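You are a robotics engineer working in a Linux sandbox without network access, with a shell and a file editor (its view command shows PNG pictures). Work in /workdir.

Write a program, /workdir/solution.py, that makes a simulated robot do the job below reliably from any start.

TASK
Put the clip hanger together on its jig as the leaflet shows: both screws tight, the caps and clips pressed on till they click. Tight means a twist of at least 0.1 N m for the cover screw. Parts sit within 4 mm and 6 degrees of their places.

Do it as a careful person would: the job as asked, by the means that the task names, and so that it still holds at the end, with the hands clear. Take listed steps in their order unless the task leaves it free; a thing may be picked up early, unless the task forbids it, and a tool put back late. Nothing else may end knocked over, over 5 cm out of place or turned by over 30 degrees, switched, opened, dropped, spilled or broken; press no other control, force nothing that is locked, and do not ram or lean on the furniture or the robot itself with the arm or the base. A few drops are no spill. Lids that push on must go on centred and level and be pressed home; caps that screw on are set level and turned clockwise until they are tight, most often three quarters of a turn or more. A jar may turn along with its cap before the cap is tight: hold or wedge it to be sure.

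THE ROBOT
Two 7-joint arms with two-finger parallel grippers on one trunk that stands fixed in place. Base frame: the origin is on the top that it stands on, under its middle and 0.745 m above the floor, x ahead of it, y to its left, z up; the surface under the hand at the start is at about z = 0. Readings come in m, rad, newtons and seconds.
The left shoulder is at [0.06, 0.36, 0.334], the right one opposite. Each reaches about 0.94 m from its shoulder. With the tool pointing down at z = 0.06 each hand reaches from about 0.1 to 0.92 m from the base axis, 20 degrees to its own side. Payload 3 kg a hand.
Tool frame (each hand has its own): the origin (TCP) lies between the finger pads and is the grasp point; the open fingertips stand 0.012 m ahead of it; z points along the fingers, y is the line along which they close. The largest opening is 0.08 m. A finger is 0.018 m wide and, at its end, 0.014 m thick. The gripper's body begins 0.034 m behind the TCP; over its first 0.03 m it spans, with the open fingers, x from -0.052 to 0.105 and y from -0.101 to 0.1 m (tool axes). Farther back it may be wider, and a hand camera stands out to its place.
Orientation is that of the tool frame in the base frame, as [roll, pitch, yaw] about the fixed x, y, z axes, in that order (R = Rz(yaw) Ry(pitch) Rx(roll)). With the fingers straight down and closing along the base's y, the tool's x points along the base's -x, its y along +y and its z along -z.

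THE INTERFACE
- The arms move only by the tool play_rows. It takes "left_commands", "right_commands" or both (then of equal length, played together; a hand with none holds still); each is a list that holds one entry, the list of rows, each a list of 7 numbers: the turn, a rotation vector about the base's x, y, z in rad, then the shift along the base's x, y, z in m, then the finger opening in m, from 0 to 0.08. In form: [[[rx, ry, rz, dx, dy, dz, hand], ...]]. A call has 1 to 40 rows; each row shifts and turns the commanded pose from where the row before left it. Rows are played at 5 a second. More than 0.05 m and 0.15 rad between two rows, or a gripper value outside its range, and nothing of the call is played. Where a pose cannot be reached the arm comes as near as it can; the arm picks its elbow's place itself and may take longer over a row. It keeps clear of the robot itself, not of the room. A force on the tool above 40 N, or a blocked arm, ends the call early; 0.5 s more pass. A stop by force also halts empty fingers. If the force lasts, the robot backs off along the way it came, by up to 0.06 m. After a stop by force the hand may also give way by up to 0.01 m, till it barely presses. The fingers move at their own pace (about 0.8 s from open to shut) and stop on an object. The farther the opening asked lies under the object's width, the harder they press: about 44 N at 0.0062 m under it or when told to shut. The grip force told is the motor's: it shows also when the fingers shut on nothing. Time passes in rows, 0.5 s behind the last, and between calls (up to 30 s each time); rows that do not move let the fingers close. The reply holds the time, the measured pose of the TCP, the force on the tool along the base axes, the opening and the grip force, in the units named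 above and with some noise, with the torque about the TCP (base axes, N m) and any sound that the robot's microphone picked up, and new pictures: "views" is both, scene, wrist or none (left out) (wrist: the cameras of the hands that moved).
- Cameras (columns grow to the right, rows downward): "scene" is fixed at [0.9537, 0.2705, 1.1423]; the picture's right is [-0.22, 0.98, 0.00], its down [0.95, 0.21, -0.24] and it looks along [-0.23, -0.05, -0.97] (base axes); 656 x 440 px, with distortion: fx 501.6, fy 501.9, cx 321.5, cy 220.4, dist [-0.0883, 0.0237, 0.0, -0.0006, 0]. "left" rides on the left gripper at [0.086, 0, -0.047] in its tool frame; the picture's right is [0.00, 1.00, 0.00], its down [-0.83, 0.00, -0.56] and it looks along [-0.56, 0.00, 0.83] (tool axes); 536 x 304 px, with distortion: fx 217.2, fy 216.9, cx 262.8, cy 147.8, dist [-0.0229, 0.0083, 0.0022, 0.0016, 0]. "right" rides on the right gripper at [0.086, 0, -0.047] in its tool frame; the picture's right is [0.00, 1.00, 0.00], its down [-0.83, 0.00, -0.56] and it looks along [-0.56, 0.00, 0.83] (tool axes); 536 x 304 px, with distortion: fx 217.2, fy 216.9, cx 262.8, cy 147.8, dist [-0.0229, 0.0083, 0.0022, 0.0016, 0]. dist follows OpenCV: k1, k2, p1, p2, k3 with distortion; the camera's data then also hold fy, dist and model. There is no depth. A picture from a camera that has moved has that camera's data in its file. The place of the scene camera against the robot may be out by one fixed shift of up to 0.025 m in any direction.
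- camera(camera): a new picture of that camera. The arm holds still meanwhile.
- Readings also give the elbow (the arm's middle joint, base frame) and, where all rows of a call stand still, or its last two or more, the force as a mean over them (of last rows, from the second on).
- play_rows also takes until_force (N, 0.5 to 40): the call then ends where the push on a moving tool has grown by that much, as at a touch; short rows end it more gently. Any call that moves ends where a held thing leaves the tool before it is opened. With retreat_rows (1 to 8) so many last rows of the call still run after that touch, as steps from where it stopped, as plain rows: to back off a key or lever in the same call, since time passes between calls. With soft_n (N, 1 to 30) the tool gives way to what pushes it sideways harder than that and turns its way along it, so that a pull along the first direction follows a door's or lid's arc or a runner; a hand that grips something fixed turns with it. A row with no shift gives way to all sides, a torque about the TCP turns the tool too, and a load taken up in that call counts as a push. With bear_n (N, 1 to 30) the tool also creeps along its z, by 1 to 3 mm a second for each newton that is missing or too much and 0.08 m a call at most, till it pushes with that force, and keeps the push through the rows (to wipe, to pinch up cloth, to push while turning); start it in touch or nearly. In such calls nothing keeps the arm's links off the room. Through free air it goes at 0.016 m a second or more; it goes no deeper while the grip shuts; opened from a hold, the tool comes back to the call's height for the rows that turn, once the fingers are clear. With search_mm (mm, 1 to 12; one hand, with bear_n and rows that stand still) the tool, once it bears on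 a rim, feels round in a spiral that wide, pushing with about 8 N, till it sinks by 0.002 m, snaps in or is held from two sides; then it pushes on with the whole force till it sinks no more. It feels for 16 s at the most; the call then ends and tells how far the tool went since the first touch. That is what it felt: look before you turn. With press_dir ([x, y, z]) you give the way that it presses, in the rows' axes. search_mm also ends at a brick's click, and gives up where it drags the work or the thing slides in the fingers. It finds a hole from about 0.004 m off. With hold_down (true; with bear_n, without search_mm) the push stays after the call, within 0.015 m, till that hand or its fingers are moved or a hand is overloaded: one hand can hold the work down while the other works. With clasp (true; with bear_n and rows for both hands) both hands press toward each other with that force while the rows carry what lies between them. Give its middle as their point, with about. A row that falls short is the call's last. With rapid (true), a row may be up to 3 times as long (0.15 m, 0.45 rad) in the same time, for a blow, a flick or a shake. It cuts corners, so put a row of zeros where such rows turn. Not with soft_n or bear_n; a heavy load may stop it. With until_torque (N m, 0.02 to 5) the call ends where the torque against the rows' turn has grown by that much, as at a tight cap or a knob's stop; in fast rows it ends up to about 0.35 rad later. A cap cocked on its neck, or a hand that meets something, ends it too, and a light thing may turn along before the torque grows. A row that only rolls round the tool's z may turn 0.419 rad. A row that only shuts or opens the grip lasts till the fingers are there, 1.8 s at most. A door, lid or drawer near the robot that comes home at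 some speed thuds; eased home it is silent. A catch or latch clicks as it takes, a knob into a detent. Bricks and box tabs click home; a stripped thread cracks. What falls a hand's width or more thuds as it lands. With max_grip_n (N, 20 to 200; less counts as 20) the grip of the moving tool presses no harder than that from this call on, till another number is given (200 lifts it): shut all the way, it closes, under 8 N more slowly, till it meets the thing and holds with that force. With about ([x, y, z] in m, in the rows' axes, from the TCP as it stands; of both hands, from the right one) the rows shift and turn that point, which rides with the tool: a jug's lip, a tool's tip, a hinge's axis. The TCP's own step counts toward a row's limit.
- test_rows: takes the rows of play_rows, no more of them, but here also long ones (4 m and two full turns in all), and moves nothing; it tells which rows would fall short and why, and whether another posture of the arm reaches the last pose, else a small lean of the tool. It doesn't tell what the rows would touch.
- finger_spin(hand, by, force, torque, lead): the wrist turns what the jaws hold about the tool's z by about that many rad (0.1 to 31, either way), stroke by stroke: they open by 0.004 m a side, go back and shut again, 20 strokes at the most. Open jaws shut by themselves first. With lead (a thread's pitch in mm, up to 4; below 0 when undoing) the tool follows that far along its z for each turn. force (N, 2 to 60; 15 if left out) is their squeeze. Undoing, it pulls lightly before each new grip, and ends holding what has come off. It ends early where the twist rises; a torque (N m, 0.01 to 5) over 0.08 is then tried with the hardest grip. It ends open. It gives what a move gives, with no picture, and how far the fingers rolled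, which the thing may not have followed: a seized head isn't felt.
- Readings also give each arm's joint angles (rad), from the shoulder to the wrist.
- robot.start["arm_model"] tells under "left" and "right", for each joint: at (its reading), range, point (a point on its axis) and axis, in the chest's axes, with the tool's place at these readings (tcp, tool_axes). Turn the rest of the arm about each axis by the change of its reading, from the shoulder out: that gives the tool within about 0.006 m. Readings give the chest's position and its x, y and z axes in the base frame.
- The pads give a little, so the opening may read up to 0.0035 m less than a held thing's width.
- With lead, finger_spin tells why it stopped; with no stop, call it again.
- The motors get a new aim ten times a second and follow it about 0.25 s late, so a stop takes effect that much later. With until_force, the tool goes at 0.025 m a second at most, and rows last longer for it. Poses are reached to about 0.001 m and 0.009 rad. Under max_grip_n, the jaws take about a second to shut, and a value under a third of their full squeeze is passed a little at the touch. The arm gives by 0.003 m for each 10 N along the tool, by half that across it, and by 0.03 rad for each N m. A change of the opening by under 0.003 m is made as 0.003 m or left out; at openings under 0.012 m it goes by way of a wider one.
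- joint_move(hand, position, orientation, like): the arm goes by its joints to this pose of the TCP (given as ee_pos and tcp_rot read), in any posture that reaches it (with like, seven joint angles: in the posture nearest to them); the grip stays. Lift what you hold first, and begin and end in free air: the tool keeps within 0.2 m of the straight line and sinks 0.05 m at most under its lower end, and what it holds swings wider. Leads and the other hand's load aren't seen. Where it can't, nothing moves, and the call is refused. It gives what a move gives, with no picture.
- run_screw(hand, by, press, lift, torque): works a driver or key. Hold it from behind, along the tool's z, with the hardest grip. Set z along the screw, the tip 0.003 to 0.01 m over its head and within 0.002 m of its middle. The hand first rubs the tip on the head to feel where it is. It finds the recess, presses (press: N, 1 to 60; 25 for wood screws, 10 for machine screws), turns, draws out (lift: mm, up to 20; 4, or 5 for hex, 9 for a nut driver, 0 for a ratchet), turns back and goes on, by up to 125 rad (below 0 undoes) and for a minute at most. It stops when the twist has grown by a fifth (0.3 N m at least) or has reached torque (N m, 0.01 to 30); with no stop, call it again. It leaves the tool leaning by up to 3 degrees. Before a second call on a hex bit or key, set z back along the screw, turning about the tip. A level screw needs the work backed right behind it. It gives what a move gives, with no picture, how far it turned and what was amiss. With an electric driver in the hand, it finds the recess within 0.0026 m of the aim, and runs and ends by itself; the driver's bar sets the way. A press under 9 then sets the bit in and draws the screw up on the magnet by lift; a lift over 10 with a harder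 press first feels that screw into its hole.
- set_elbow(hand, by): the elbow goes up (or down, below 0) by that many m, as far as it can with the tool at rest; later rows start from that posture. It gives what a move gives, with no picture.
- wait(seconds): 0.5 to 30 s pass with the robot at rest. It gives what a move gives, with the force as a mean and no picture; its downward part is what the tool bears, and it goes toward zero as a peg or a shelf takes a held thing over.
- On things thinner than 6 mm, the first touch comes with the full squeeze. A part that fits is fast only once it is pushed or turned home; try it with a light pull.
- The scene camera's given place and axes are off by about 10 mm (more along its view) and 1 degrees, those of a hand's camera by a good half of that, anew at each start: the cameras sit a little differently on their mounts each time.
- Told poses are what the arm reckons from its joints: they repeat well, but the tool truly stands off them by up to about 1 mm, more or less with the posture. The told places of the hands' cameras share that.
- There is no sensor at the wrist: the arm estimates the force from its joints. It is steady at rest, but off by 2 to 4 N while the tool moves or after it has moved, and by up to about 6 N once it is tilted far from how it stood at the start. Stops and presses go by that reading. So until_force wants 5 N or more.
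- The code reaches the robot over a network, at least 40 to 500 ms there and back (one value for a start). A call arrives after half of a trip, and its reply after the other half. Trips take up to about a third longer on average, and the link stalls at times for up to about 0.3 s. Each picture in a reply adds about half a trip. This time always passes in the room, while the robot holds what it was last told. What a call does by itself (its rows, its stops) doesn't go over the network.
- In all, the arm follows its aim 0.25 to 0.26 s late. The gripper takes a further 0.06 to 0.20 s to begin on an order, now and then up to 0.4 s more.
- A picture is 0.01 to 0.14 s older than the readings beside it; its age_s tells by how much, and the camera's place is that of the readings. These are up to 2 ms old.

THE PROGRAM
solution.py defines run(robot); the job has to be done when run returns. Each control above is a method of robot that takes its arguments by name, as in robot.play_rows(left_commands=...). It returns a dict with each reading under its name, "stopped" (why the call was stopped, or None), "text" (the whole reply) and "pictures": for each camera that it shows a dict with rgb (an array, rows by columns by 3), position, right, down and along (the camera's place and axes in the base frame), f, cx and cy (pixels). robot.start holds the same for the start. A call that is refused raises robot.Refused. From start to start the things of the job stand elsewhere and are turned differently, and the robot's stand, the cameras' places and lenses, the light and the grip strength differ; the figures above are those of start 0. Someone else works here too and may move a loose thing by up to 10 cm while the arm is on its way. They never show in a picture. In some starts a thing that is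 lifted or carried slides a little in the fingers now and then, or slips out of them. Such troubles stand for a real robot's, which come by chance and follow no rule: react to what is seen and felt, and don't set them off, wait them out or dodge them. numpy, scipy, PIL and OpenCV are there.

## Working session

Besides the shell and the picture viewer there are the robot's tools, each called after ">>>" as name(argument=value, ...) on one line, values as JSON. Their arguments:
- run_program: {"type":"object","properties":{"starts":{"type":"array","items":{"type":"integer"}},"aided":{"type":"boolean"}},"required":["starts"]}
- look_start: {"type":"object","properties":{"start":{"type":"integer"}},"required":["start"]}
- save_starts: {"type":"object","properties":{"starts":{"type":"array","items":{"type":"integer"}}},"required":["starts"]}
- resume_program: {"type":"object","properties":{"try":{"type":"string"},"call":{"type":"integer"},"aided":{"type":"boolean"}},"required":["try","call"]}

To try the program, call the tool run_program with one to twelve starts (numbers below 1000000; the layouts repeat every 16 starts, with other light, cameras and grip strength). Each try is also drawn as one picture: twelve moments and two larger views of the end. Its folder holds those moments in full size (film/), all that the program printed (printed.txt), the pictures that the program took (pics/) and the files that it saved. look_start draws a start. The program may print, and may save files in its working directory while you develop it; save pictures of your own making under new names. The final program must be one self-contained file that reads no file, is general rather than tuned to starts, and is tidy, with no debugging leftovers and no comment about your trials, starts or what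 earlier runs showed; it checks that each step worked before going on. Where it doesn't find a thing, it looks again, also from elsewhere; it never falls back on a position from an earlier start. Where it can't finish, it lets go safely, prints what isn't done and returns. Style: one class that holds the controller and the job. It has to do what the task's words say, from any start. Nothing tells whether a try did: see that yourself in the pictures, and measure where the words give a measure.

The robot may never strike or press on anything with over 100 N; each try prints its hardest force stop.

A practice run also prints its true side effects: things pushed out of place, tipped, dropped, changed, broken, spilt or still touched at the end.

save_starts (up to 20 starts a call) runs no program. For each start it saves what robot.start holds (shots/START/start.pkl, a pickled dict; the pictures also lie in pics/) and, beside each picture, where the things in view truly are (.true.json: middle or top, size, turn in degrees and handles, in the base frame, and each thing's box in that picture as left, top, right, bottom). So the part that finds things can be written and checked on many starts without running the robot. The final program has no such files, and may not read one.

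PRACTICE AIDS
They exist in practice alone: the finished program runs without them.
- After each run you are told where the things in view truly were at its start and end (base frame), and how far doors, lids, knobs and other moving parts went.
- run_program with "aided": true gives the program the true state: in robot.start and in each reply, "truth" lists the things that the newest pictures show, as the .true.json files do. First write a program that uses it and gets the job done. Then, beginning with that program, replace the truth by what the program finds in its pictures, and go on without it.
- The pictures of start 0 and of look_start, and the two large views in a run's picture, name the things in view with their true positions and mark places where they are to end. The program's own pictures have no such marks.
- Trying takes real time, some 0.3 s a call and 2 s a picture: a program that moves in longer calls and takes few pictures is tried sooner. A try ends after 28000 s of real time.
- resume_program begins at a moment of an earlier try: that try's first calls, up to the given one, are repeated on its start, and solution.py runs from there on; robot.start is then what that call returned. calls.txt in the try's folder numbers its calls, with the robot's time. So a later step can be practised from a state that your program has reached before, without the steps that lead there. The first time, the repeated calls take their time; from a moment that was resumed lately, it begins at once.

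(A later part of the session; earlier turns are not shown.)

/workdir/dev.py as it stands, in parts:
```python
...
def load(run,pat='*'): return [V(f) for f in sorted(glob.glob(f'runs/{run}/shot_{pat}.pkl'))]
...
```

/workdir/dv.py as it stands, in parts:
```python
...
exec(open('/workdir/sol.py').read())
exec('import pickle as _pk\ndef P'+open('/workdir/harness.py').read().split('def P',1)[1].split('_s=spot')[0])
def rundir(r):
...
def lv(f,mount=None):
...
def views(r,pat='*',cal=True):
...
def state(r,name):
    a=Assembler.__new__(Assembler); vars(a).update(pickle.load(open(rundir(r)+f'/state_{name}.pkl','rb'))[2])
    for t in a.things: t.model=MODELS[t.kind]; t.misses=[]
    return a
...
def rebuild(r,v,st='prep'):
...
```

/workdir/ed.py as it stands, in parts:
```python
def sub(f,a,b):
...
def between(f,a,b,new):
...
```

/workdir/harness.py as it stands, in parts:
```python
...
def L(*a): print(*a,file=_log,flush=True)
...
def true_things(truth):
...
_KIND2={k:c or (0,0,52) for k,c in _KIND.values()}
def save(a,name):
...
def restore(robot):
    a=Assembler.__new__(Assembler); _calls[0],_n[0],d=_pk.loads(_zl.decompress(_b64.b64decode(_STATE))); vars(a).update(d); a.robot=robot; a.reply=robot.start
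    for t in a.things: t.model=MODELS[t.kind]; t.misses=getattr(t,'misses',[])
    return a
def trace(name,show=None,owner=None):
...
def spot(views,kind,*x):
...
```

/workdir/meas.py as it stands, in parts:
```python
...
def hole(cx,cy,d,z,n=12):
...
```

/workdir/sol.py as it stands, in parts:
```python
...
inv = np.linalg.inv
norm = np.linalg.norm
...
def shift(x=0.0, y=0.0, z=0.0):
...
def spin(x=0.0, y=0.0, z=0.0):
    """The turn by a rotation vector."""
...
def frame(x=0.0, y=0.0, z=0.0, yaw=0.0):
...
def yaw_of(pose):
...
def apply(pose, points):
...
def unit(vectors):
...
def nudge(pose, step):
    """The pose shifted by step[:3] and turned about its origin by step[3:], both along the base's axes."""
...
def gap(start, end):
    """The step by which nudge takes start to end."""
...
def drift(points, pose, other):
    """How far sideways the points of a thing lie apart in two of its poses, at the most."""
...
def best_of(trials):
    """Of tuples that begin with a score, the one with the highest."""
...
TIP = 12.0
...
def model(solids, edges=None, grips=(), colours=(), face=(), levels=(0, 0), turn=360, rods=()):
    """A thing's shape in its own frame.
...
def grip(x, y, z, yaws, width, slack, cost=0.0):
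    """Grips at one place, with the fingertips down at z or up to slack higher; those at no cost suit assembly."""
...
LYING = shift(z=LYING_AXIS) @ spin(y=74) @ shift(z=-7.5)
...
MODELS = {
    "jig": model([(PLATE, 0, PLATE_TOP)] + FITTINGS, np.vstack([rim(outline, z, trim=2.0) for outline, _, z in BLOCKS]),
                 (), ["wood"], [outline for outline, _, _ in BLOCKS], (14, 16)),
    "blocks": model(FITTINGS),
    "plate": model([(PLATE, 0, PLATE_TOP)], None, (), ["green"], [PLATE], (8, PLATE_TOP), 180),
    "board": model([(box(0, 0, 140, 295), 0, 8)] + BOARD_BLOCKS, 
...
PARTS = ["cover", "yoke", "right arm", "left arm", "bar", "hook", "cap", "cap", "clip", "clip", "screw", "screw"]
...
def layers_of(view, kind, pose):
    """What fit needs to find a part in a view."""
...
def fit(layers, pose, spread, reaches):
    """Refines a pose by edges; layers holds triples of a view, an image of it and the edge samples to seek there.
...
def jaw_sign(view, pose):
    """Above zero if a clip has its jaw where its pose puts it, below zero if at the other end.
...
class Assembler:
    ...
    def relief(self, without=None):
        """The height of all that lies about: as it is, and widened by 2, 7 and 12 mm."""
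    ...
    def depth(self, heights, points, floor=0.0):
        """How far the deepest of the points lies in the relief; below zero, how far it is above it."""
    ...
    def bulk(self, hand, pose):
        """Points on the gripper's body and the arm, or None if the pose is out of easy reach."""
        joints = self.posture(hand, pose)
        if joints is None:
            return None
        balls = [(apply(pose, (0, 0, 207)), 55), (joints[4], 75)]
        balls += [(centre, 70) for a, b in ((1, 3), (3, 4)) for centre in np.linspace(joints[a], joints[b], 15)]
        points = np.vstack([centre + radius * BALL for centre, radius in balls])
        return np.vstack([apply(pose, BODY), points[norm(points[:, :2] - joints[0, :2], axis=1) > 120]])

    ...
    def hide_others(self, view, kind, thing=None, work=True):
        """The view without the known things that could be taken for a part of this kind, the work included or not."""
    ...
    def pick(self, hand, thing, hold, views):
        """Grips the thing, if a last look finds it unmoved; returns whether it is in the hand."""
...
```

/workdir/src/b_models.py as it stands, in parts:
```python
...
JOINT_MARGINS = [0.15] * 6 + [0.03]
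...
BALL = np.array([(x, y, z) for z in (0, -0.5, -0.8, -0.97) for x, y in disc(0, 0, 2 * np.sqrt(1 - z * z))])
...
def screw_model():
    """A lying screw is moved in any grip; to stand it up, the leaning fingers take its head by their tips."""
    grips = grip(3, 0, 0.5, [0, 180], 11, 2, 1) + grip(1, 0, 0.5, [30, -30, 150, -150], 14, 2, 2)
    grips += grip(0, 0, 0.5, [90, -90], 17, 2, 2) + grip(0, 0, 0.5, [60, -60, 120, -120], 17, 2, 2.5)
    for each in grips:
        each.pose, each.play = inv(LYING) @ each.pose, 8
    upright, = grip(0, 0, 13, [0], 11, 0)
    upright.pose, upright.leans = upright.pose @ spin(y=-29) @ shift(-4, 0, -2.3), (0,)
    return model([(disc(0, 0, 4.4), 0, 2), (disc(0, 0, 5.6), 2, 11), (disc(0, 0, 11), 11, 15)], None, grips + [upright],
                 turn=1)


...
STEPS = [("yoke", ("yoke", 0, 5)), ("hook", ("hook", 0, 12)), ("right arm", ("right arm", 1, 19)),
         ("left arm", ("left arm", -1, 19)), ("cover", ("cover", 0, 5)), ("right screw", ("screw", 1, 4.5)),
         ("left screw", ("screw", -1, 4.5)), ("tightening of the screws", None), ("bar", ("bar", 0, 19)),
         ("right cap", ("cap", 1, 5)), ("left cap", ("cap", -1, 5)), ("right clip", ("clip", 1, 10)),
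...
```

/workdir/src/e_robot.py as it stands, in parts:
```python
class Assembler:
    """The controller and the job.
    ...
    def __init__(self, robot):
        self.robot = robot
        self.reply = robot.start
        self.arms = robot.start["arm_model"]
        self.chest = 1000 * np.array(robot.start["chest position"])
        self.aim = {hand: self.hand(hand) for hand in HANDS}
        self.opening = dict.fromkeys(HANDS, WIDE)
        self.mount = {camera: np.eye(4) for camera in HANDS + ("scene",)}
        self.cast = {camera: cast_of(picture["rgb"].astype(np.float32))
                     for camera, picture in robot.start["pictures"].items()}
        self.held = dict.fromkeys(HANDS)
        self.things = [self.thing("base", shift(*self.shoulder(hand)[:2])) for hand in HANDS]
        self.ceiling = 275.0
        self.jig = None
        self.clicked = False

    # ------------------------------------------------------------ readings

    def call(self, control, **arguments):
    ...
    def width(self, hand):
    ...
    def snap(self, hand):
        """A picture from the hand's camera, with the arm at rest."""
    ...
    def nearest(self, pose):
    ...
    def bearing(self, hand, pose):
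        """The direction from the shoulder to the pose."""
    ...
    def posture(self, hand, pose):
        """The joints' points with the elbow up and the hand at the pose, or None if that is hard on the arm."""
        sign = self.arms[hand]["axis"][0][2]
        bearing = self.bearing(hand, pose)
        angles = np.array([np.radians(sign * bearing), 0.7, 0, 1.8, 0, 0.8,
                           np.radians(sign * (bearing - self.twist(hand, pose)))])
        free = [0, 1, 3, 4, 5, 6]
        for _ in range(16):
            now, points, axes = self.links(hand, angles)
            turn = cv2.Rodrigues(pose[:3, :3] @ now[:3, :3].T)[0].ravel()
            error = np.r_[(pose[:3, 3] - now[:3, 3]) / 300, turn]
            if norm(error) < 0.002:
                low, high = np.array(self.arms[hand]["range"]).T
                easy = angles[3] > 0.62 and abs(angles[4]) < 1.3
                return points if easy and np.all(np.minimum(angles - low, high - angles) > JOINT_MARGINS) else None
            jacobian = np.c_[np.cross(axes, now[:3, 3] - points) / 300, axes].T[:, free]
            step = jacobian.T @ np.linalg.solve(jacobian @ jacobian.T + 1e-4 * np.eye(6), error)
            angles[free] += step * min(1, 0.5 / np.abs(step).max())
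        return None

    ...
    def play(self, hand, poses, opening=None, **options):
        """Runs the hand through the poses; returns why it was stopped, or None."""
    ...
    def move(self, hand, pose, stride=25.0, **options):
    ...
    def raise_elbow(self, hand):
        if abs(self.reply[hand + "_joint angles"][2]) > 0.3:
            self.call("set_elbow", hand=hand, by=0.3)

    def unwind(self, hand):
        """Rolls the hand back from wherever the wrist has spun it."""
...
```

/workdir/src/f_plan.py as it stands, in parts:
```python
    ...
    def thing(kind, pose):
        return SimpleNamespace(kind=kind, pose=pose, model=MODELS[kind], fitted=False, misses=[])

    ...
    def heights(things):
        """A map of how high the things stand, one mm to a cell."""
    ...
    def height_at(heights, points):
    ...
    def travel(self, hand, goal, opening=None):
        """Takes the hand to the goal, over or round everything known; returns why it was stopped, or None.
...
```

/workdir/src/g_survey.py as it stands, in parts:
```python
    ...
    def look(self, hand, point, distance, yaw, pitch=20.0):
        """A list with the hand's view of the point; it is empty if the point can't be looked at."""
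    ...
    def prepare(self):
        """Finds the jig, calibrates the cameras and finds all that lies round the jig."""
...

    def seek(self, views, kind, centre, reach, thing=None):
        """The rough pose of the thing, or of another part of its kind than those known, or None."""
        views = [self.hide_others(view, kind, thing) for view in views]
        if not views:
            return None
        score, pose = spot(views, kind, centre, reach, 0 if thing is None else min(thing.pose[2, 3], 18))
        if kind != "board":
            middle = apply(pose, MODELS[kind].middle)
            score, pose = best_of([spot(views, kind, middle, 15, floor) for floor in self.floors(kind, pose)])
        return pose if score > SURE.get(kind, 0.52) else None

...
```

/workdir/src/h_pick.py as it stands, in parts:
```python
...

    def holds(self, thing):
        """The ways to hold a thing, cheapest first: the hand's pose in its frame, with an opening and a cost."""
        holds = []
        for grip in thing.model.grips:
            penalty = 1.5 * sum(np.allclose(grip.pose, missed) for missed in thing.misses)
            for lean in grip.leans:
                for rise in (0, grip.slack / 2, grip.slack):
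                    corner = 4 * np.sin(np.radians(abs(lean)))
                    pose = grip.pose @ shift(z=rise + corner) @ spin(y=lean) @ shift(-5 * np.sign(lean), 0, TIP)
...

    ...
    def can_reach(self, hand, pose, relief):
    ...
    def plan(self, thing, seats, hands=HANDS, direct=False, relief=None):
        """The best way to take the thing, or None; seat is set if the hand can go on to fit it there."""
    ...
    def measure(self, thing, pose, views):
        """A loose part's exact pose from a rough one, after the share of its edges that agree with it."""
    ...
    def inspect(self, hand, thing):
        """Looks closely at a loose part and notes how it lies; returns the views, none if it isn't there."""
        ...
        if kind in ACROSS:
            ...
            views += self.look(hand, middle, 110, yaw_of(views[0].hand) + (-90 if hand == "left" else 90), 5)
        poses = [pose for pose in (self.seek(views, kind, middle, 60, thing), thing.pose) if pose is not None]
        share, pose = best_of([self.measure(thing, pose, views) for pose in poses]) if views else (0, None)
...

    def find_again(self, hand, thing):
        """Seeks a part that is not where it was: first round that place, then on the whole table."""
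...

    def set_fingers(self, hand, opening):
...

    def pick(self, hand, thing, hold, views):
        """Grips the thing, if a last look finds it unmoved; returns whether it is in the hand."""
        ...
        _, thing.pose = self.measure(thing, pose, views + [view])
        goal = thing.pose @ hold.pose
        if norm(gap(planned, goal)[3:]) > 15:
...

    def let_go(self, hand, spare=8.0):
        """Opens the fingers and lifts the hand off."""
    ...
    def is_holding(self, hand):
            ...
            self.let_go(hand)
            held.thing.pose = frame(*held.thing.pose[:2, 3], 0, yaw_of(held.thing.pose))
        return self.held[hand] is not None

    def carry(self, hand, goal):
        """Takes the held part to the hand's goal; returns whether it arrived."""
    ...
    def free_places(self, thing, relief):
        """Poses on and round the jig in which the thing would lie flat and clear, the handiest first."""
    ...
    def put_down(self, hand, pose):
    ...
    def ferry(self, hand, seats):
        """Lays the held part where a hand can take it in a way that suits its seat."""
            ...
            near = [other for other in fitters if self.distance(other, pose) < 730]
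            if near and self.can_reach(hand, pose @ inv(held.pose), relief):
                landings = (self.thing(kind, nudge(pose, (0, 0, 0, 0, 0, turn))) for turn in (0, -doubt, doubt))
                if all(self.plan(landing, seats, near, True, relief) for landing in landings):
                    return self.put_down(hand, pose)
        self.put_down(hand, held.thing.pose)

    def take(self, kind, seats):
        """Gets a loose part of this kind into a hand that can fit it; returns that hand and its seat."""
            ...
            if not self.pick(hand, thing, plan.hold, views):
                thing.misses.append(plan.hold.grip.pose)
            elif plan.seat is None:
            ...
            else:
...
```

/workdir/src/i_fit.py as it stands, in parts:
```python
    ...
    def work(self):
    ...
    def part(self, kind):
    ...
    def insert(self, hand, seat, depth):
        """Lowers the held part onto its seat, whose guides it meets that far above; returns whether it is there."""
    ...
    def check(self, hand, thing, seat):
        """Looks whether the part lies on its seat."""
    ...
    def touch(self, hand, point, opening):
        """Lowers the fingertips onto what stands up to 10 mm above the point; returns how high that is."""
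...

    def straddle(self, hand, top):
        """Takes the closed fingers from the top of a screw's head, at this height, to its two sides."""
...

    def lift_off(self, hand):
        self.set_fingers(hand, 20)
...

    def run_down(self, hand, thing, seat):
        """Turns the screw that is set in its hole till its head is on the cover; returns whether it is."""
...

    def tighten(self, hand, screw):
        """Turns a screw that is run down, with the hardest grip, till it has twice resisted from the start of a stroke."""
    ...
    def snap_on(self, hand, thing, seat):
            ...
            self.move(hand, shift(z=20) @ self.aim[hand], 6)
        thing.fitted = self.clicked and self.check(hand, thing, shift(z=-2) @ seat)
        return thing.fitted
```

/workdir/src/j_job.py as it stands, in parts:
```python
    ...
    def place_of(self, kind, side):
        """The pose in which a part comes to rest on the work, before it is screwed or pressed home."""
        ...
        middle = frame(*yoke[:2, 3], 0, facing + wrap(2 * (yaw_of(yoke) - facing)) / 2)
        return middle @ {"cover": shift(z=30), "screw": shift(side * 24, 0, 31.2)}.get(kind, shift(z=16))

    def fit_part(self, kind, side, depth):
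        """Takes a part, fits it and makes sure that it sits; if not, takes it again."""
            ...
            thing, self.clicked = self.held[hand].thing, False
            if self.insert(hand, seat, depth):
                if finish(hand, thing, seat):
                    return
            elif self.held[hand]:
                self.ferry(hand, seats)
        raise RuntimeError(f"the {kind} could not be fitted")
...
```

View /workdir/v/a.png

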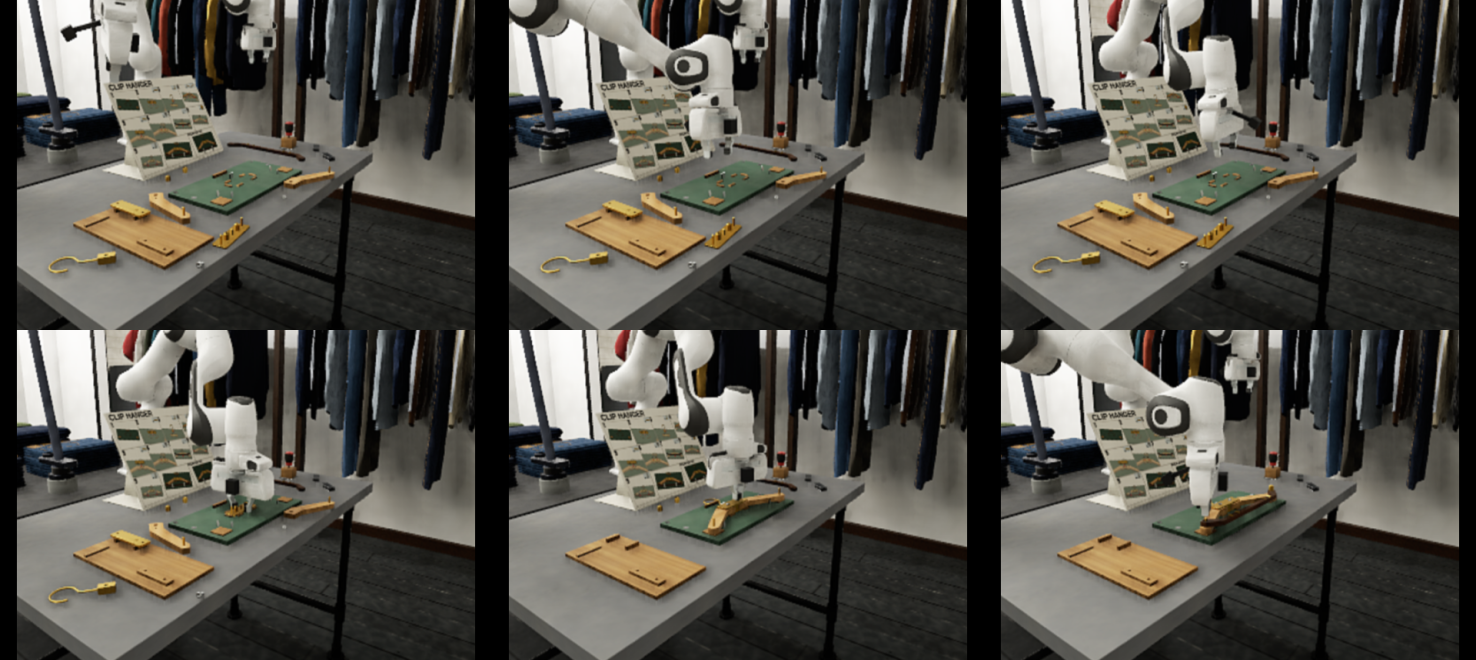

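```bash
cd /workdir; cat > tru.py <<'E'
# tru.py RUN_START from to kind... : true places over the views
exec(open('dv.py').read())
last=None
for f in sorted(glob.glob(rundir(sys.argv[1])+'/view_*.pkl')):
    d=pickle.load(open(f,'rb'))
    if not int(sys.argv[2])<=d['call']<=int(sys.argv[3]): continue
    s=' | '.join('%s %s y%s t%s'%(k,p.round().astype(int),t['yaw'],t['tilt']) for k,T,p,t in true_things(d['truth']) if k in sys.argv[4:])
    if s!=last and s: print(d['call'],f.split('_')[-1][:-4],s)
    last=s
E
python3 tru.py 36_227 400 720 yoke bar; ./ls.sh 36_227 582 603
```

```text
419 inspect yoke [664 170  24] y90.0 t0 | bar [800 561   8] y95.0 t0
547 review yoke [665 170  24] y90.0 t0 | bar [800 561   8] y95.0 t0
557 aimat yoke [665 170  24] y90.0 t0 | bar [737 171  81] y89.0 t0
559 aimat yoke [665 170  24] y90.0 t0 | bar [738 171  62] y89.0 t0
568 review yoke [665 170  24] y90.0 t0 | bar [738 171  38] y90.0 t7
603 review yoke [665 170  24] y90.0 t0 | bar [737 170  38] y90.0 t1
612 aimat yoke [664 173  34] y90.0 t8 | bar [734 171  55] y90.0 t7
614 aimat yoke [664 170  28] y90.0 t3 | bar [736 170  44] y90.0 t2
643 review yoke [665 170  24] y90.0 t0 | bar [738 171  38] y90.0 t1
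676 aimat yoke [665 174  33] y89.0 t7 | bar [736 172  54] y89.0 t7
678 aimat yoke [664 171  27] y90.0 t3 | bar [737 171  43] y90.0 t2
707 review yoke [665 174  27] y90.0 t2 | bar [738 173  39] y89.0 t2
716 aimat yoke [664 179  35] y89.0 t8 | bar [736 175  56] y88.0 t7
718 aimat yoke [663 175  30] y89.0 t2 | bar [736 174  45] y89.0 t2
| #582 lowerl 723,333,65.2/0/0!TOUCH | #584 feell 724,335,59.7/0/0!SANK | #585 pressl 724,335,59.6/0/0 | #601 letgol 724,335,86.7/0/0 | #603 reviewl 715,252,140.1/0/20
```

```bash
cd /workdir; sed -n '/#600 /,/STEP cap2/p' runs/036_start227/log.txt | grep -v "spot" | head -16 | sed -E 's/ +/ /g' | cut -c1-170; for r in 34 33; do W=2000 python3 an.py $r | grep -oE "^[0-9]+ |\|[a-z0-9]+@[0-9]+( [fv~][-0-9]*)* SLIP@[0-9]+[^|]{0,60}" | tr '\n' ' '; echo; done;  W=2000 python3 an.py 36 226 230 231 234 235 236 238| cut -c1-420
```

```text
 #600 1756s setfingers l (724.5 335.8 56.3 y-0.5 t0.7) w20.9 F [-1. -1. 0.] q-0.0/513 
 #601 1758s letgo l (724.3 335.9 86.7 y-0.5 t0.7) w20.9 F [-0. -1. -2.] q-0.0/529 
 #602 1761s travel l (715.7 251.7 139.9 y-0.2 t20.2) w79.5 F [-1. 0. 0.] q0.0/497 
 #603 1762s review l views=wrist (715.8 252.0 140.1 y-0.2 t20.1) w79.5 F [-1. 0. 0.] q0.0/497 
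 fit locate [76] 0.82 [ 0. 0.02 -0.28 -0.04 0.16 0.02]
 fit review [92] 0.97 [ 1. -0.74 -0. -0. 0. 0.26]
 fit review [72] 0.91 [ 1.6 -0.76 0. -0. -0. 0.14]
 fit review [75] 0.86 [-1.16 0.86 0. 0. 0. 0.42]
 fit review [111] 0.65 [ 0.22 -0.06 0. 0. -0. 0.11]
 fit review [24] 0.44 [ 0.71 -0.81 -0. -0. 0. 0. ]
 fit check [24] 0.46 [-0.01 0.04 -0. -0. 0. -0. ]
check left cap(723.3 332.9 42.0 y0.0 t0.0) (722.5 333.7 42.0 y0.0 t0.0) -> False cap[ 0.7 -0.8 -0. -0. 0. 0. ]
snap_on left cap(723.3 332.9 42.0 y0.0 t0.0) (722.5 333.7 44.0 y0.0 t0.0) -> False 
 #604 1765s travel l (759.8 331.0 82.6 y-2.4 t20.3) w79.5 F [-2. -1. 0.] q0.0/423 
 #605 1766s inspect l views=wrist (759.7 330.9 82.6 y-2.3 t20.3) w79.5 F [-2. -1. -0.] q-0.0/423 
seek [v104] cap [723.3 332.9 49.7] 60 cap(723.3 332.9 42.0 y0.0 t0.0) -> None 
216  |cover@242 SLIP@252 noinsert@254 f  |tight@542 SLIP@554 SLIP@559 217  218  219  |hook@133 SLIP@143 f f  |lefta@203 f SLIP@231 noinsert@233 f  |tight@547 SLIP@567  220  221  |bar@469 SLIP@479 noinsert@481 SLIP@491 noinsert@493  222  223  |right@188 f SLIP@213 noinsert@215 f v13 ~0  224  225  
208  |hook@106 SLIP@114 209  210  211  212  213  214  |yoke@77 SLIP@86 f  215  
226 772 |yoke@98 f |hook@136 f |right@172 nopick@180 f |lefta@224 f |cover@277 |s1@299 nopick@309 f f |s2@413 f f |tight@511 |bar@559 |cap11@592 v5 ~-0 snap23. |cap22@637 snap29. |clip11@669 snap13. |clip22@708 f v2 snap24.
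230 296 |yoke@96 f |hook@143 f f f f f f f f f f f f
231 661 |yoke@96 f |hook@133 f |right@185 |lefta@208 |cover@240 |s1@267 f |s2@363 f |tight@448 |bar@490 nopick@500 nopick@515 nopick@530 f f f f f f f f f
234 653 |yoke@95 f |hook@140 f |right@175 f |lefta@208 f |cover@245 v2 |s1@271 f |s2@355 f |tight@437 |bar@485 |cap11@518 v5 ~-0 snap22. |cap22@551 v5 ~-0 snap20. |clip11@582 v2 snap3. ~-0 |clip22@614 v2 snap13.
235 734 |yoke@95 f SLIP@124 v10 ~6 ~6 noinsert@133 f |hook@174 f |right@209 |lefta@233 f |cover@280 |s1@302 f |s2@384 f |tight@473 |bar@525 f v-2 |cap11@579 v5 ~-0 snap20. |cap22@619 snap27. |clip11@659 snap16. |clip22@692 snap29.
236 747 |yoke@94 f |hook@131 f |right@183 v19 ~0 |lefta@205 |cover@236 |s1@260 f |s2@346 f v4 ~-2 |tight@433 |bar@485 nopick@495 f |cap11@546 v4 ~-0 snap24. |cap22@588 snap20. |clip11@627 nopick@640 f snap14. |clip22@696 f snap23.
238 647 |yoke@104 SLIP@120 noinsert@122 SLIP@135 noinsert@137 |hook@159 f |right@194 |lefta@219 |cover@249 |s1@272 f |s2@347 f v-2 |tight@437 |bar@479 |cap11@512 snap25. |cap22@546 snap15. |clip11@571 snap19. |clip22@614 snap14.
```

```bash
cd /workdir
cat > e1.py <<'E'
from ed import *
f='src/e_robot.py'
sub(f,'"""The joints\' points with the elbow up','"""The joints\' points and axes with the elbow up')
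sub(f,'return points if easy and np.all(np.minimum(angles - low, high - angles) > JOINT_MARGINS) else None',
      'return (points, axes) if easy and np.all(np.minimum(angles - low, high - angles) > JOINT_MARGINS) else None')
between(f,'        joints = self.posture(hand, pose)\n','        points = np.vstack([centre + radius * BALL','''        posture = self.posture(hand, pose)
        if posture is None:
            return None
        joints, axes = posture
        balls = [(apply(pose, (0, 0, 207)), 55), (joints[4], 75)]
        balls += [(centre, 70) for a, b in ((1, 3), (3, 4)) for centre in np.linspace(joints[a], joints[b], 15)]
        balls += [(joints[4] + along * axes[4] - aside * axes[5], 62)
                  for along, aside in np.linspace((0, 75), (240, 35), 9)]
''')
sub(f,'[2]) > 0.3:','[2]) > 0.15:')
f='src/b_models.py'
sub(f,'shift(-4, 0, -2.3)','shift(-2.3, 0, -0.9)')
sub(f,'("screw", 1, 4.5)','("screw", 1, 6)'); sub(f,'("screw", -1, 4.5)','("screw", -1, 6)')
sub('src/j_job.py','shift(side * 24, 0, 31.2)','shift(side * 24, 0, 29.2)')
E
cat ed.py; python3 e1.py; sed -n '/def bulk/,/def is_clear/p' src/e_robot.py; python3 build.py; cat > t31.py <<'E'
exec(open('dv.py').read())
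for r,c,h,pose in (('36_227',271,'left',frame(573.9,-89.9,12.1,-0.3)),('36_237',545,'right',frame(449.8,162.3,17,-179.9))):
    v=[x for x in views(r,'*pick') if abs(x.call-c)<3][0]; a=rebuild(r,v)
    j,ax=a.posture(h,pose); print(ax[4].round(2),ax[5].round(2),unit(j[3]-j[4]).round(2))
    a.ceiling=0; rel=a.relief(); print('depth',a.depth(rel[7],a.bulk(h,pose)))
E
python3 t31.py; for d in runs/03[46]_*; do grep -A14 -E "^touch .* 22 ->" $d/log.txt | grep -E "^touch" | awk '{v=$NF; if($(NF-2)==22){c=v;f=1}else if(f){printf "%.1f ",v-c;f=0}}'; done
```

```text
def sub(f,a,b):
    f='/workdir/'+f; s=open(f).read(); assert s.count(a)==1,(f,a,s.count(a)); open(f,'w').write(s.replace(a,b))
def between(f,a,b,new):
    f='/workdir/'+f; s=open(f).read(); i=s.index(a); j=s.index(b,i) if b else len(s); open(f,'w').write(s[:i]+new+s[j:])
[-0.46  0.4   0.79] [ 0.66  0.75 -0.  ] [-0.57  0.5   0.65]
9.0 9.2 9.3 9.0 9.0 9.3 8.8 9.1 8.8 9.1 9.1 9.1 8.9 9.1 9.1 9.1 9.1 9.0 9.0 8.9 10.1 9.0 8.9 9.2 0.1 9.0 9.0 9.1 8.8 9.1 9.1 8.8 9.0 9.1 9.2 Traceback (most recent call last):
  File "/workdir/e1.py", line 6, in <module>
    between(f,'        joints = self.posture(hand, pose)\n','        points = np.vstack([centre + radius * BALL','''        posture = self.posture(hand, pose)
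    ~~~~~~~^^^^^^^^^^^^^^^^^^^^^^^^^^^^^^^^^^^^^^^^^^^^^^^^^^^^^^^^^^^^^^^^^^^^^^^^^^^^^^^^^^^^^^^^^^^^^^^^^^^^^^^^^^^^^^^^^^^^^^^^^^^^^^^^^^^^^^^^^^^^^^^^^^^
            if posture is None:
            ^^^^^^^^^^^^^^^^^^^
    ...<5 lines>...
                      for along, aside in np.linspace((0, 75), (240, 35), 9)]
                      ^^^^^^^^^^^^^^^^^^^^^^^^^^^^^^^^^^^^^^^^^^^^^^^^^^^^^^^
    ''')
    ^^^^
  File "/workdir/ed.py", line 4, in between
    f='/workdir/'+f; s=open(f).read(); i=s.index(a); j=s.index(b,i) if b else len(s); open(f,'w').write(s[:i]+new+s[j:])
                                         ~~~~~~~^^^
ValueError: substring not found
Traceback (most recent call last):
  File "/workdir/t31.py", line 5, in <module>
    a.ceiling=0; rel=a.relief(); print('depth',a.depth(rel[7],a.bulk(h,pose)))
                                                              ~~~~~~^^^^^^^^
  File "<string>", line 959, in bulk
IndexError: tuple index out of range
```

```bash
cd /workdir; grep -n "def " src/e_robot.py src/f_plan.py src/g_survey.py src/h_pick.py | awk '{print $1,$3}' | sed 's/(.*//; s/src\///; s/\.py:[0-9]*://' | awk '{if($1!=l)printf "\n%s:",$1; l=$1; printf " %s",$2}'; python3 - <<'E'
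s=open('/workdir/e1.py').read().split('\n')
s[2]=s[3]=s[4]=''; s[1]="f='src/f_plan.py'"
t='\n'.join(s).replace("sub(f,'[2]) > 0.3:'","sub('src/e_robot.py','[2]) > 0.3:'")
open('/workdir/e1.py','w').write(t)
E
python3 e1.py; python3 build.py; python3 t31.py
```

```text
e_robot: __init__ call hand width force view mask_fingers snap shoulder distance nearest bearing twist links posture line play move raise_elbow unwind
f_plan: thing heights lying relief height_at depth fingers bulk is_clear way travel viewpoint
g_survey: park look look_on_jig spot_jig find_jig note_tall_things calibrate prepare hide_others floors seek note_board note_parts survey
h_pick: holds has_room can_reach best_seat plan measure inspect find_again set_fingers ease pick let_go is_holding carry free_places put_down ferry take[-0.46  0.4   0.79] [ 0.66  0.75 -0.  ] [-0.57  0.5   0.65]
depth 50.34515503694851
[ 0.33  0.44 -0.83] [-0.8  0.6 -0. ] [-0.43 -0.57  0.7 ]
depth 35.96431390059125
```

```bash
cd /workdir; cat > e1.py <<'E'
from ed import *
f='src/f_plan.py'
between(f,'        balls += [(joints[4] + along','        points = np.vstack([centre + radius * BALL','''        back = axes[4] * np.sign(axes[4] @ (joints[3] - joints[4]))
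        balls += [(joints[4] + along * back - aside * axes[5], 54) for along, aside in np.linspace((0, 76), (240, 40), 9)]
''')
E
python3 e1.py; python3 build.py; python3 t31.py; cat > t32.py <<'E'
exec(open('dv.py').read())
import collections
res=collections.defaultdict(list)
for d in sorted(glob.glob('runs/03[46]_*')):
    r='%d_%s'%(int(d[5:8]),d.split('start')[1])
    for f in sorted(glob.glob(d+'/view_*pick.pkl'))[:22]:
        v=lv(f); a=rebuild(r,v)
        lo=[t for t in a.things if t.kind in PARTS and not t.fitted]
        tip=apply(v.hand,(0,0,-12)); t=min(lo,key=lambda t:norm(apply(t.pose,t.model.skin)[:,:2]-tip[:2],axis=1).min())
        if t.kind in('screw',): continue
        tr=[x for x in true_things(v.truth) if x[0]==t.kind]
        if not tr: continue
        err=min(norm((x[2]-apply(t.pose,_KIND2[t.kind]))[:2]) for x in tr)
        w=a.hide_others(v,t.kind,t,False)
        def sh(p):
            q,s=fit(layers_of(w,t.kind,p),p,(2,2,1,1,1,1),(6,3,1.5)); return s,drift(t.model.skin,p,q)
        s,dr=sh(t.pose); rng=np.random.default_rng(v.call); an=rng.uniform(0,6.28)
        s2,dr2=sh(nudge(t.pose,(12*np.cos(an),12*np.sin(an),0,0,0,0)))
        res[t.kind].append((err,s,dr,s2))
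for k,x in res.items():
    x=np.array(x); ok=x[:,0]<4
    print(k,ok.sum(),'share',np.sort(x[ok,1])[:5].round(2),'drift',np.sort(x[ok,2])[-3:].round(1),'moved',x[~ok][:,:2].round(2).tolist(),'false',np.sort(x[:,3])[-5:].round(2))
E
time python3 t32.py
```

```text
[-0.46  0.4   0.79] [ 0.66  0.75 -0.  ] [-0.57  0.5   0.65]
depth 32.505112057291285
[ 0.33  0.44 -0.83] [-0.8  0.6 -0. ] [-0.43 -0.57  0.7 ]
depth -5.400001525878906
yoke 45 share [0.88 0.91 0.91 0.95 0.95] drift [0.8 0.8 1.5] moved [] false [0.49 0.57 0.58 0.58 0.66]
hook 56 share [0.91 0.92 0.93 0.93 0.95] drift [1.1 1.1 1.2] moved [] false [0.39 0.41 0.41 0.53 0.54]
right arm 28 share [0.72 0.84 0.94 0.94 0.94] drift [2.4 2.7 4.8] moved [[82.42, 0.14]] false [0.38 0.38 0.4  0.98 1.  ]
left arm 33 share [0.89 0.9  0.95 0.95 0.95] drift [1.6 1.9 2. ] moved [] false [0.34 0.37 0.38 0.88 1.  ]
cover 25 share [0.85 0.92 0.92 0.94 0.94] drift [0.8 0.8 0.8] moved [] false [0.46 0.46 0.47 0.49 0.49]
bar 31 share [0.68 0.7  0.71 0.72 0.74] drift [2.8 3.  6.7] moved [] false [0.72 0.74 0.75 0.76 0.77]
cap 28 share [0.88 0.92 0.95 0.96 0.97] drift [1.1 1.4 2. ] moved [] false [0.33 0.38 0.53 0.55 0.76]
clip 28 share [0.89 0.96 0.98 0.99 0.99] drift [1.2 2.4 2.7] moved [] false [0.64 0.64 0.64 0.64 0.66]
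real	0m17.165s
user	0m16.261s
sys	0m0.349s
```

```bash
cd /workdir; cat > e1.py <<'E'
from ed import *
f='src/f_plan.py'
sub(f,'''        balls += [(centre, 70) for a, b in ((1, 3), (3, 4)) for centre in np.linspace(joints[a], joints[b], 15)]
''','''        balls += [ball for end in (1, 4) for ball in zip(np.linspace(joints[end], joints[3], 15), np.linspace(70, 98, 15))]
''')
sub(f,'fitted=False, misses=[])','fitted=False)')
f='src/e_robot.py'
sub(f,'''        self.clicked = False
''','''        self.clicked = False
        self.misses = []
''')
f='src/g_survey.py'
between(f,'    def seek(self','        if kind != "board":','''    def seek(self, views, kind, centre, reach, thing=None, work=True):
        """The rough pose of the thing, or of another part of its kind than those known, or None."""
        views = [self.hide_others(view, kind, thing, work) for view in views]
        if not views:
            return None
        score, pose = spot(views, kind, centre, reach, 0 if thing is None else min(thing.pose[2, 3], 18 if work else 45))
''')
f='src/h_pick.py'
sub(f,'''            penalty = 1.5 * sum(np.allclose(grip.pose, missed) for missed in thing.misses)
''','''            penalty = 1.5 * self.missed(thing.pose @ grip.pose)
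''')
sub(f,'''    def holds(self, thing):''','''    def missed(self, pose):
        """How often a grip or a resting place like this one has come to nothing."""
        return sum(norm(gap(pose, miss)[:3]) < 12 and norm(gap(pose, miss)[3:]) < 20 for miss in self.misses)

    def holds(self, thing):''')
between(f,'        poses = [pose for pose in (self.seek(views, kind, middle, 60','    def find_again','''        for work in (True, False) if views else ():
            poses = [pose for pose in (self.seek(views, kind, middle, 60, thing, work), thing.pose) if pose is not None]
            share, pose = best_of([self.measure(thing, pose, views) for pose in poses])
            if share > (0.5 if kind == "screw" else 0.55):
                thing.pose = pose @ frame(0, -20, 0, 180) if kind == "clip" and jaw_sign(views[0], pose) < 0 else pose
                return views
        return []

''')
between(f,'    def pick(self','        goal = thing.pose @ hold.pose','''    def is_unmoved(self, thing, view):
        if thing.kind == "screw":
            share, pose = self.measure(thing, thing.pose, [view])
            return share > 0.35 and norm(apply(pose, thing.model.middle) - apply(thing.pose, thing.model.middle)) < 8
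        layers = layers_of(self.hide_others(view, thing.kind, thing, False), thing.kind, thing.pose)
        return fit(layers, thing.pose, (2, 2, 1, 1, 1, 1), (6, 3, 1.5))[1] > 0.5

    def pick(self, hand, thing, hold, views):
        """Grips the thing, if a last look finds it unmoved; returns whether it is in the hand."""
        planned = thing.pose @ hold.pose
        self.travel(hand, shift(z=45) @ planned, hold.opening)
        view = self.snap(hand)
        if not self.is_unmoved(thing, view):
            return False
        _, thing.pose = self.measure(thing, thing.pose, views + [view])
''')
sub(f,'''            held.thing.pose = frame(*held.thing.pose[:2, 3], 0, yaw_of(held.thing.pose))
''','''            middle = apply(held.thing.pose, held.thing.model.middle)
            floor = self.height_at(self.heights(self.work()), middle)
            held.thing.pose = frame(*held.thing.pose[:2, 3], floor, yaw_of(held.thing.pose))
''')
sub(f,'''            if near and self.can_reach(hand, pose @ inv(held.pose), relief):''','''            if near and not self.missed(pose) and self.can_reach(hand, pose @ inv(held.pose), relief):''')
sub(f,'''                    return self.put_down(hand, pose)
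''','''                    self.misses.append(pose)
                    return self.put_down(hand, pose)
''')
sub(f,'''                thing.misses.append(plan.hold.grip.pose)''','''                self.misses.append(thing.pose @ plan.hold.grip.pose)''')
f='src/i_fit.py'
between(f,'    def straddle(self','    def lift_off','''    def straddle(self, hand, top, opening=20):
        """Takes the closed fingers from the top of a screw's head, at this height, to its two sides."""
        self.move(hand, shift(z=3) @ self.aim[hand])
        self.set_fingers(hand, opening)
        self.move(hand, shift(z=top + TIP - 3.2 - self.aim[hand][2, 3]) @ self.aim[hand], 2)

''')
between(f,'    def run_down(self','    def tighten(self','''    def pluck(self, hand, thing, top):
        """Lifts out a screw that has tipped in its hole."""
        self.straddle(hand, top - 3, 28)
        self.set_fingers(hand, 0)
        if self.width(hand) > 3:
            self.held[hand] = SimpleNamespace(thing=thing, width=self.width(hand), pose=shift(z=-TIP - 9) @ LYING)

    def run_down(self, hand, thing, seat):
        """Turns the screw that is set in its hole till its head is on the cover; returns whether it is."""
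        self.let_go(hand, 6)
        point = (*seat[:2, 3], self.part("cover").pose[2, 3] + 5)
        thing.pose, thing.fitted = seat, True
        cover = self.touch(hand, point, 22)
        self.lift_off(hand)
        for _ in range(7):
            head = self.touch(hand, point, 0) - cover
            if cover > 2.5 or not 4.5 < head < 9.65:
                break
            self.straddle(hand, point[2] + cover + head)
            self.call("finger_spin", hand=hand, by=min(2 * np.pi * (head - 3.5), 19), force=20, torque=0.08, lead=1)
            self.aim[hand] = self.hand(hand)
            self.lift_off(hand)
            self.unwind(hand)
        else:
            if head > 5:
                raise RuntimeError("a screw does not run down")
        if 9.65 <= head < 14:
            self.pluck(hand, thing, point[2] + cover + head)
        self.move(hand, shift(z=15) @ self.aim[hand], 6)
        thing.fitted = cover < 2.5 and 3 < head < 5
        thing.pose = shift(*point) @ (shift(z=-11) if thing.fitted else LYING)
        return thing.fitted

''')
sub(f,'''        thing.fitted = self.clicked and self.check(hand, thing, shift(z=-2) @ seat)
        return thing.fitted
''','''        if self.clicked:
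            self.check(hand, thing, shift(z=-2) @ seat)
        thing.fitted = self.clicked
        return thing.fitted
''')
f='src/j_job.py'
sub(f,'''            if self.insert(hand, seat, depth):
                if finish(hand, thing, seat):
                    return
            elif self.held[hand]:
''','''            if self.insert(hand, seat, depth) and finish(hand, thing, seat):
                return
            if self.held[hand]:
''')
sub('harness.py',"for t in a.things: t.model=MODELS[t.kind]; t.misses=getattr(t,'misses',[])","for t in a.things: t.model=MODELS[t.kind]\n    a.misses=getattr(a,'misses',[])")
sub('dv.py',"t.model=MODELS[t.kind]; t.misses=[]","t.model=MODELS[t.kind]\n    a.misses=[]")
E
python3 e1.py; cat > x_scr.py <<'E'
def T_(a,kind,near=None,r=40):
    o=[(p.round().astype(int).tolist(),t['tilt']) for k,T,p,t in true_things(a.reply.get('truth')) if k==kind and (near is None or norm(p[:2]-near[:2])<r)]
    return o
def run(robot):
    a=Assembler(robot); out=[]
    try:
        a.prepare(); a.fit_part('yoke',0,5); a.fit_part('cover',0,5); save(a,'cover')
        for i in range(6):
            place=a.place_of('screw',(1,-1)[i%2]); seats=[place@spin(z=y) for y in range(0,360,30)]
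            L('STEP',i); hand,seat=a.take('screw',seats); thing=a.held[hand].thing; a.clicked=False
            if not a.insert(hand,seat,6):
                out.append('noins')
                if a.held[hand]: a.ferry(hand,seats)
                continue
            a.snap(hand); b=T_(a,'screw',seat[:3,3]); z=a.hand(hand)[2,3]
            a.let_go(hand,6); a.snap(hand); c=T_(a,'screw',seat[:3,3],80)
            out.append('%s %.1f>%s'%(b and (b[0][0][2],b[0][1]),z,c and min(c,key=lambda q:norm(q[0][:2]-seat[:2,3]))[1]))
            point=(*seat[:2,3],35); thing.pose,thing.fitted=seat,True
            head=a.touch(hand,point,0); thing.fitted=False; thing.pose=shift(*point)@LYING
            if head>5:
                a.pluck(hand,thing,35+head); a.move(hand,shift(z=15)@a.aim[hand],6); a.snap(hand); L('PLUCK',T_(a,'screw',seat[:3,3]),T_(a,'yoke'))
                y=T_(a,'yoke')
                if y and y[0][0][2]>25: out.append('YOKE UP'); a.move(hand,shift(z=-15)@a.aim[hand],6); a.let_go(hand); break
                if a.held[hand]: a.ferry(hand,seats)
    except Exception as e: L(_tb.format_exc()); out.append(str(e))
    print(' '.join(out)); out=[]
    for kind in ('cap','cap','clip','clip'):
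        try:
            th=[t for t in a.things if t.kind==kind and not t.fitted][0]
            for k in range(2):
                hand=a.nearest(th.pose); vs=a.inspect(hand,th); plan=a.plan(th,[],[hand])
                if not vs or not plan or not a.pick(hand,th,plan.hold,vs): break
                free=a.free_places(th,a.relief()); free=[p for p in free if norm(p[:2,3]-th.pose[:2,3])>50 and a.can_reach(hand,p@inv(a.held[hand].pose),a.relief())][0]
                g=shift(z=25)@free@inv(a.held[hand].pose); a.carry(hand,shift(30,0,0)@g)
                v=(8,20)[k]; a.held[hand]=None; a.play(hand,[shift(30-v*j)@g for j in range(1,5)],a.width(hand)+8); th.pose=free
                a.move(hand,shift(z=40)@a.aim[hand]); a.look(hand,free[:3,3],200,a.bearing(hand,free)); c=T_(a,kind,free[:3,3],120)
                c=min(c,key=lambda q:norm(q[0][:2]-free[:2,3])) if c else None; out.append('%s%d:%s'%(kind[:2],v,c and c[1]))
                if not c or c[1]>10: break
                th.pose=shift(*(np.array(c[0][:2])-apply(free,th.model.middle)[:2]))@free
            th.fitted=True
        except Exception as e: L(_tb.format_exc()); out.append(str(e)[:30])
    print(' '.join(out))
E
python3 build.py x_scr.py
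```

```text
(no output)
```

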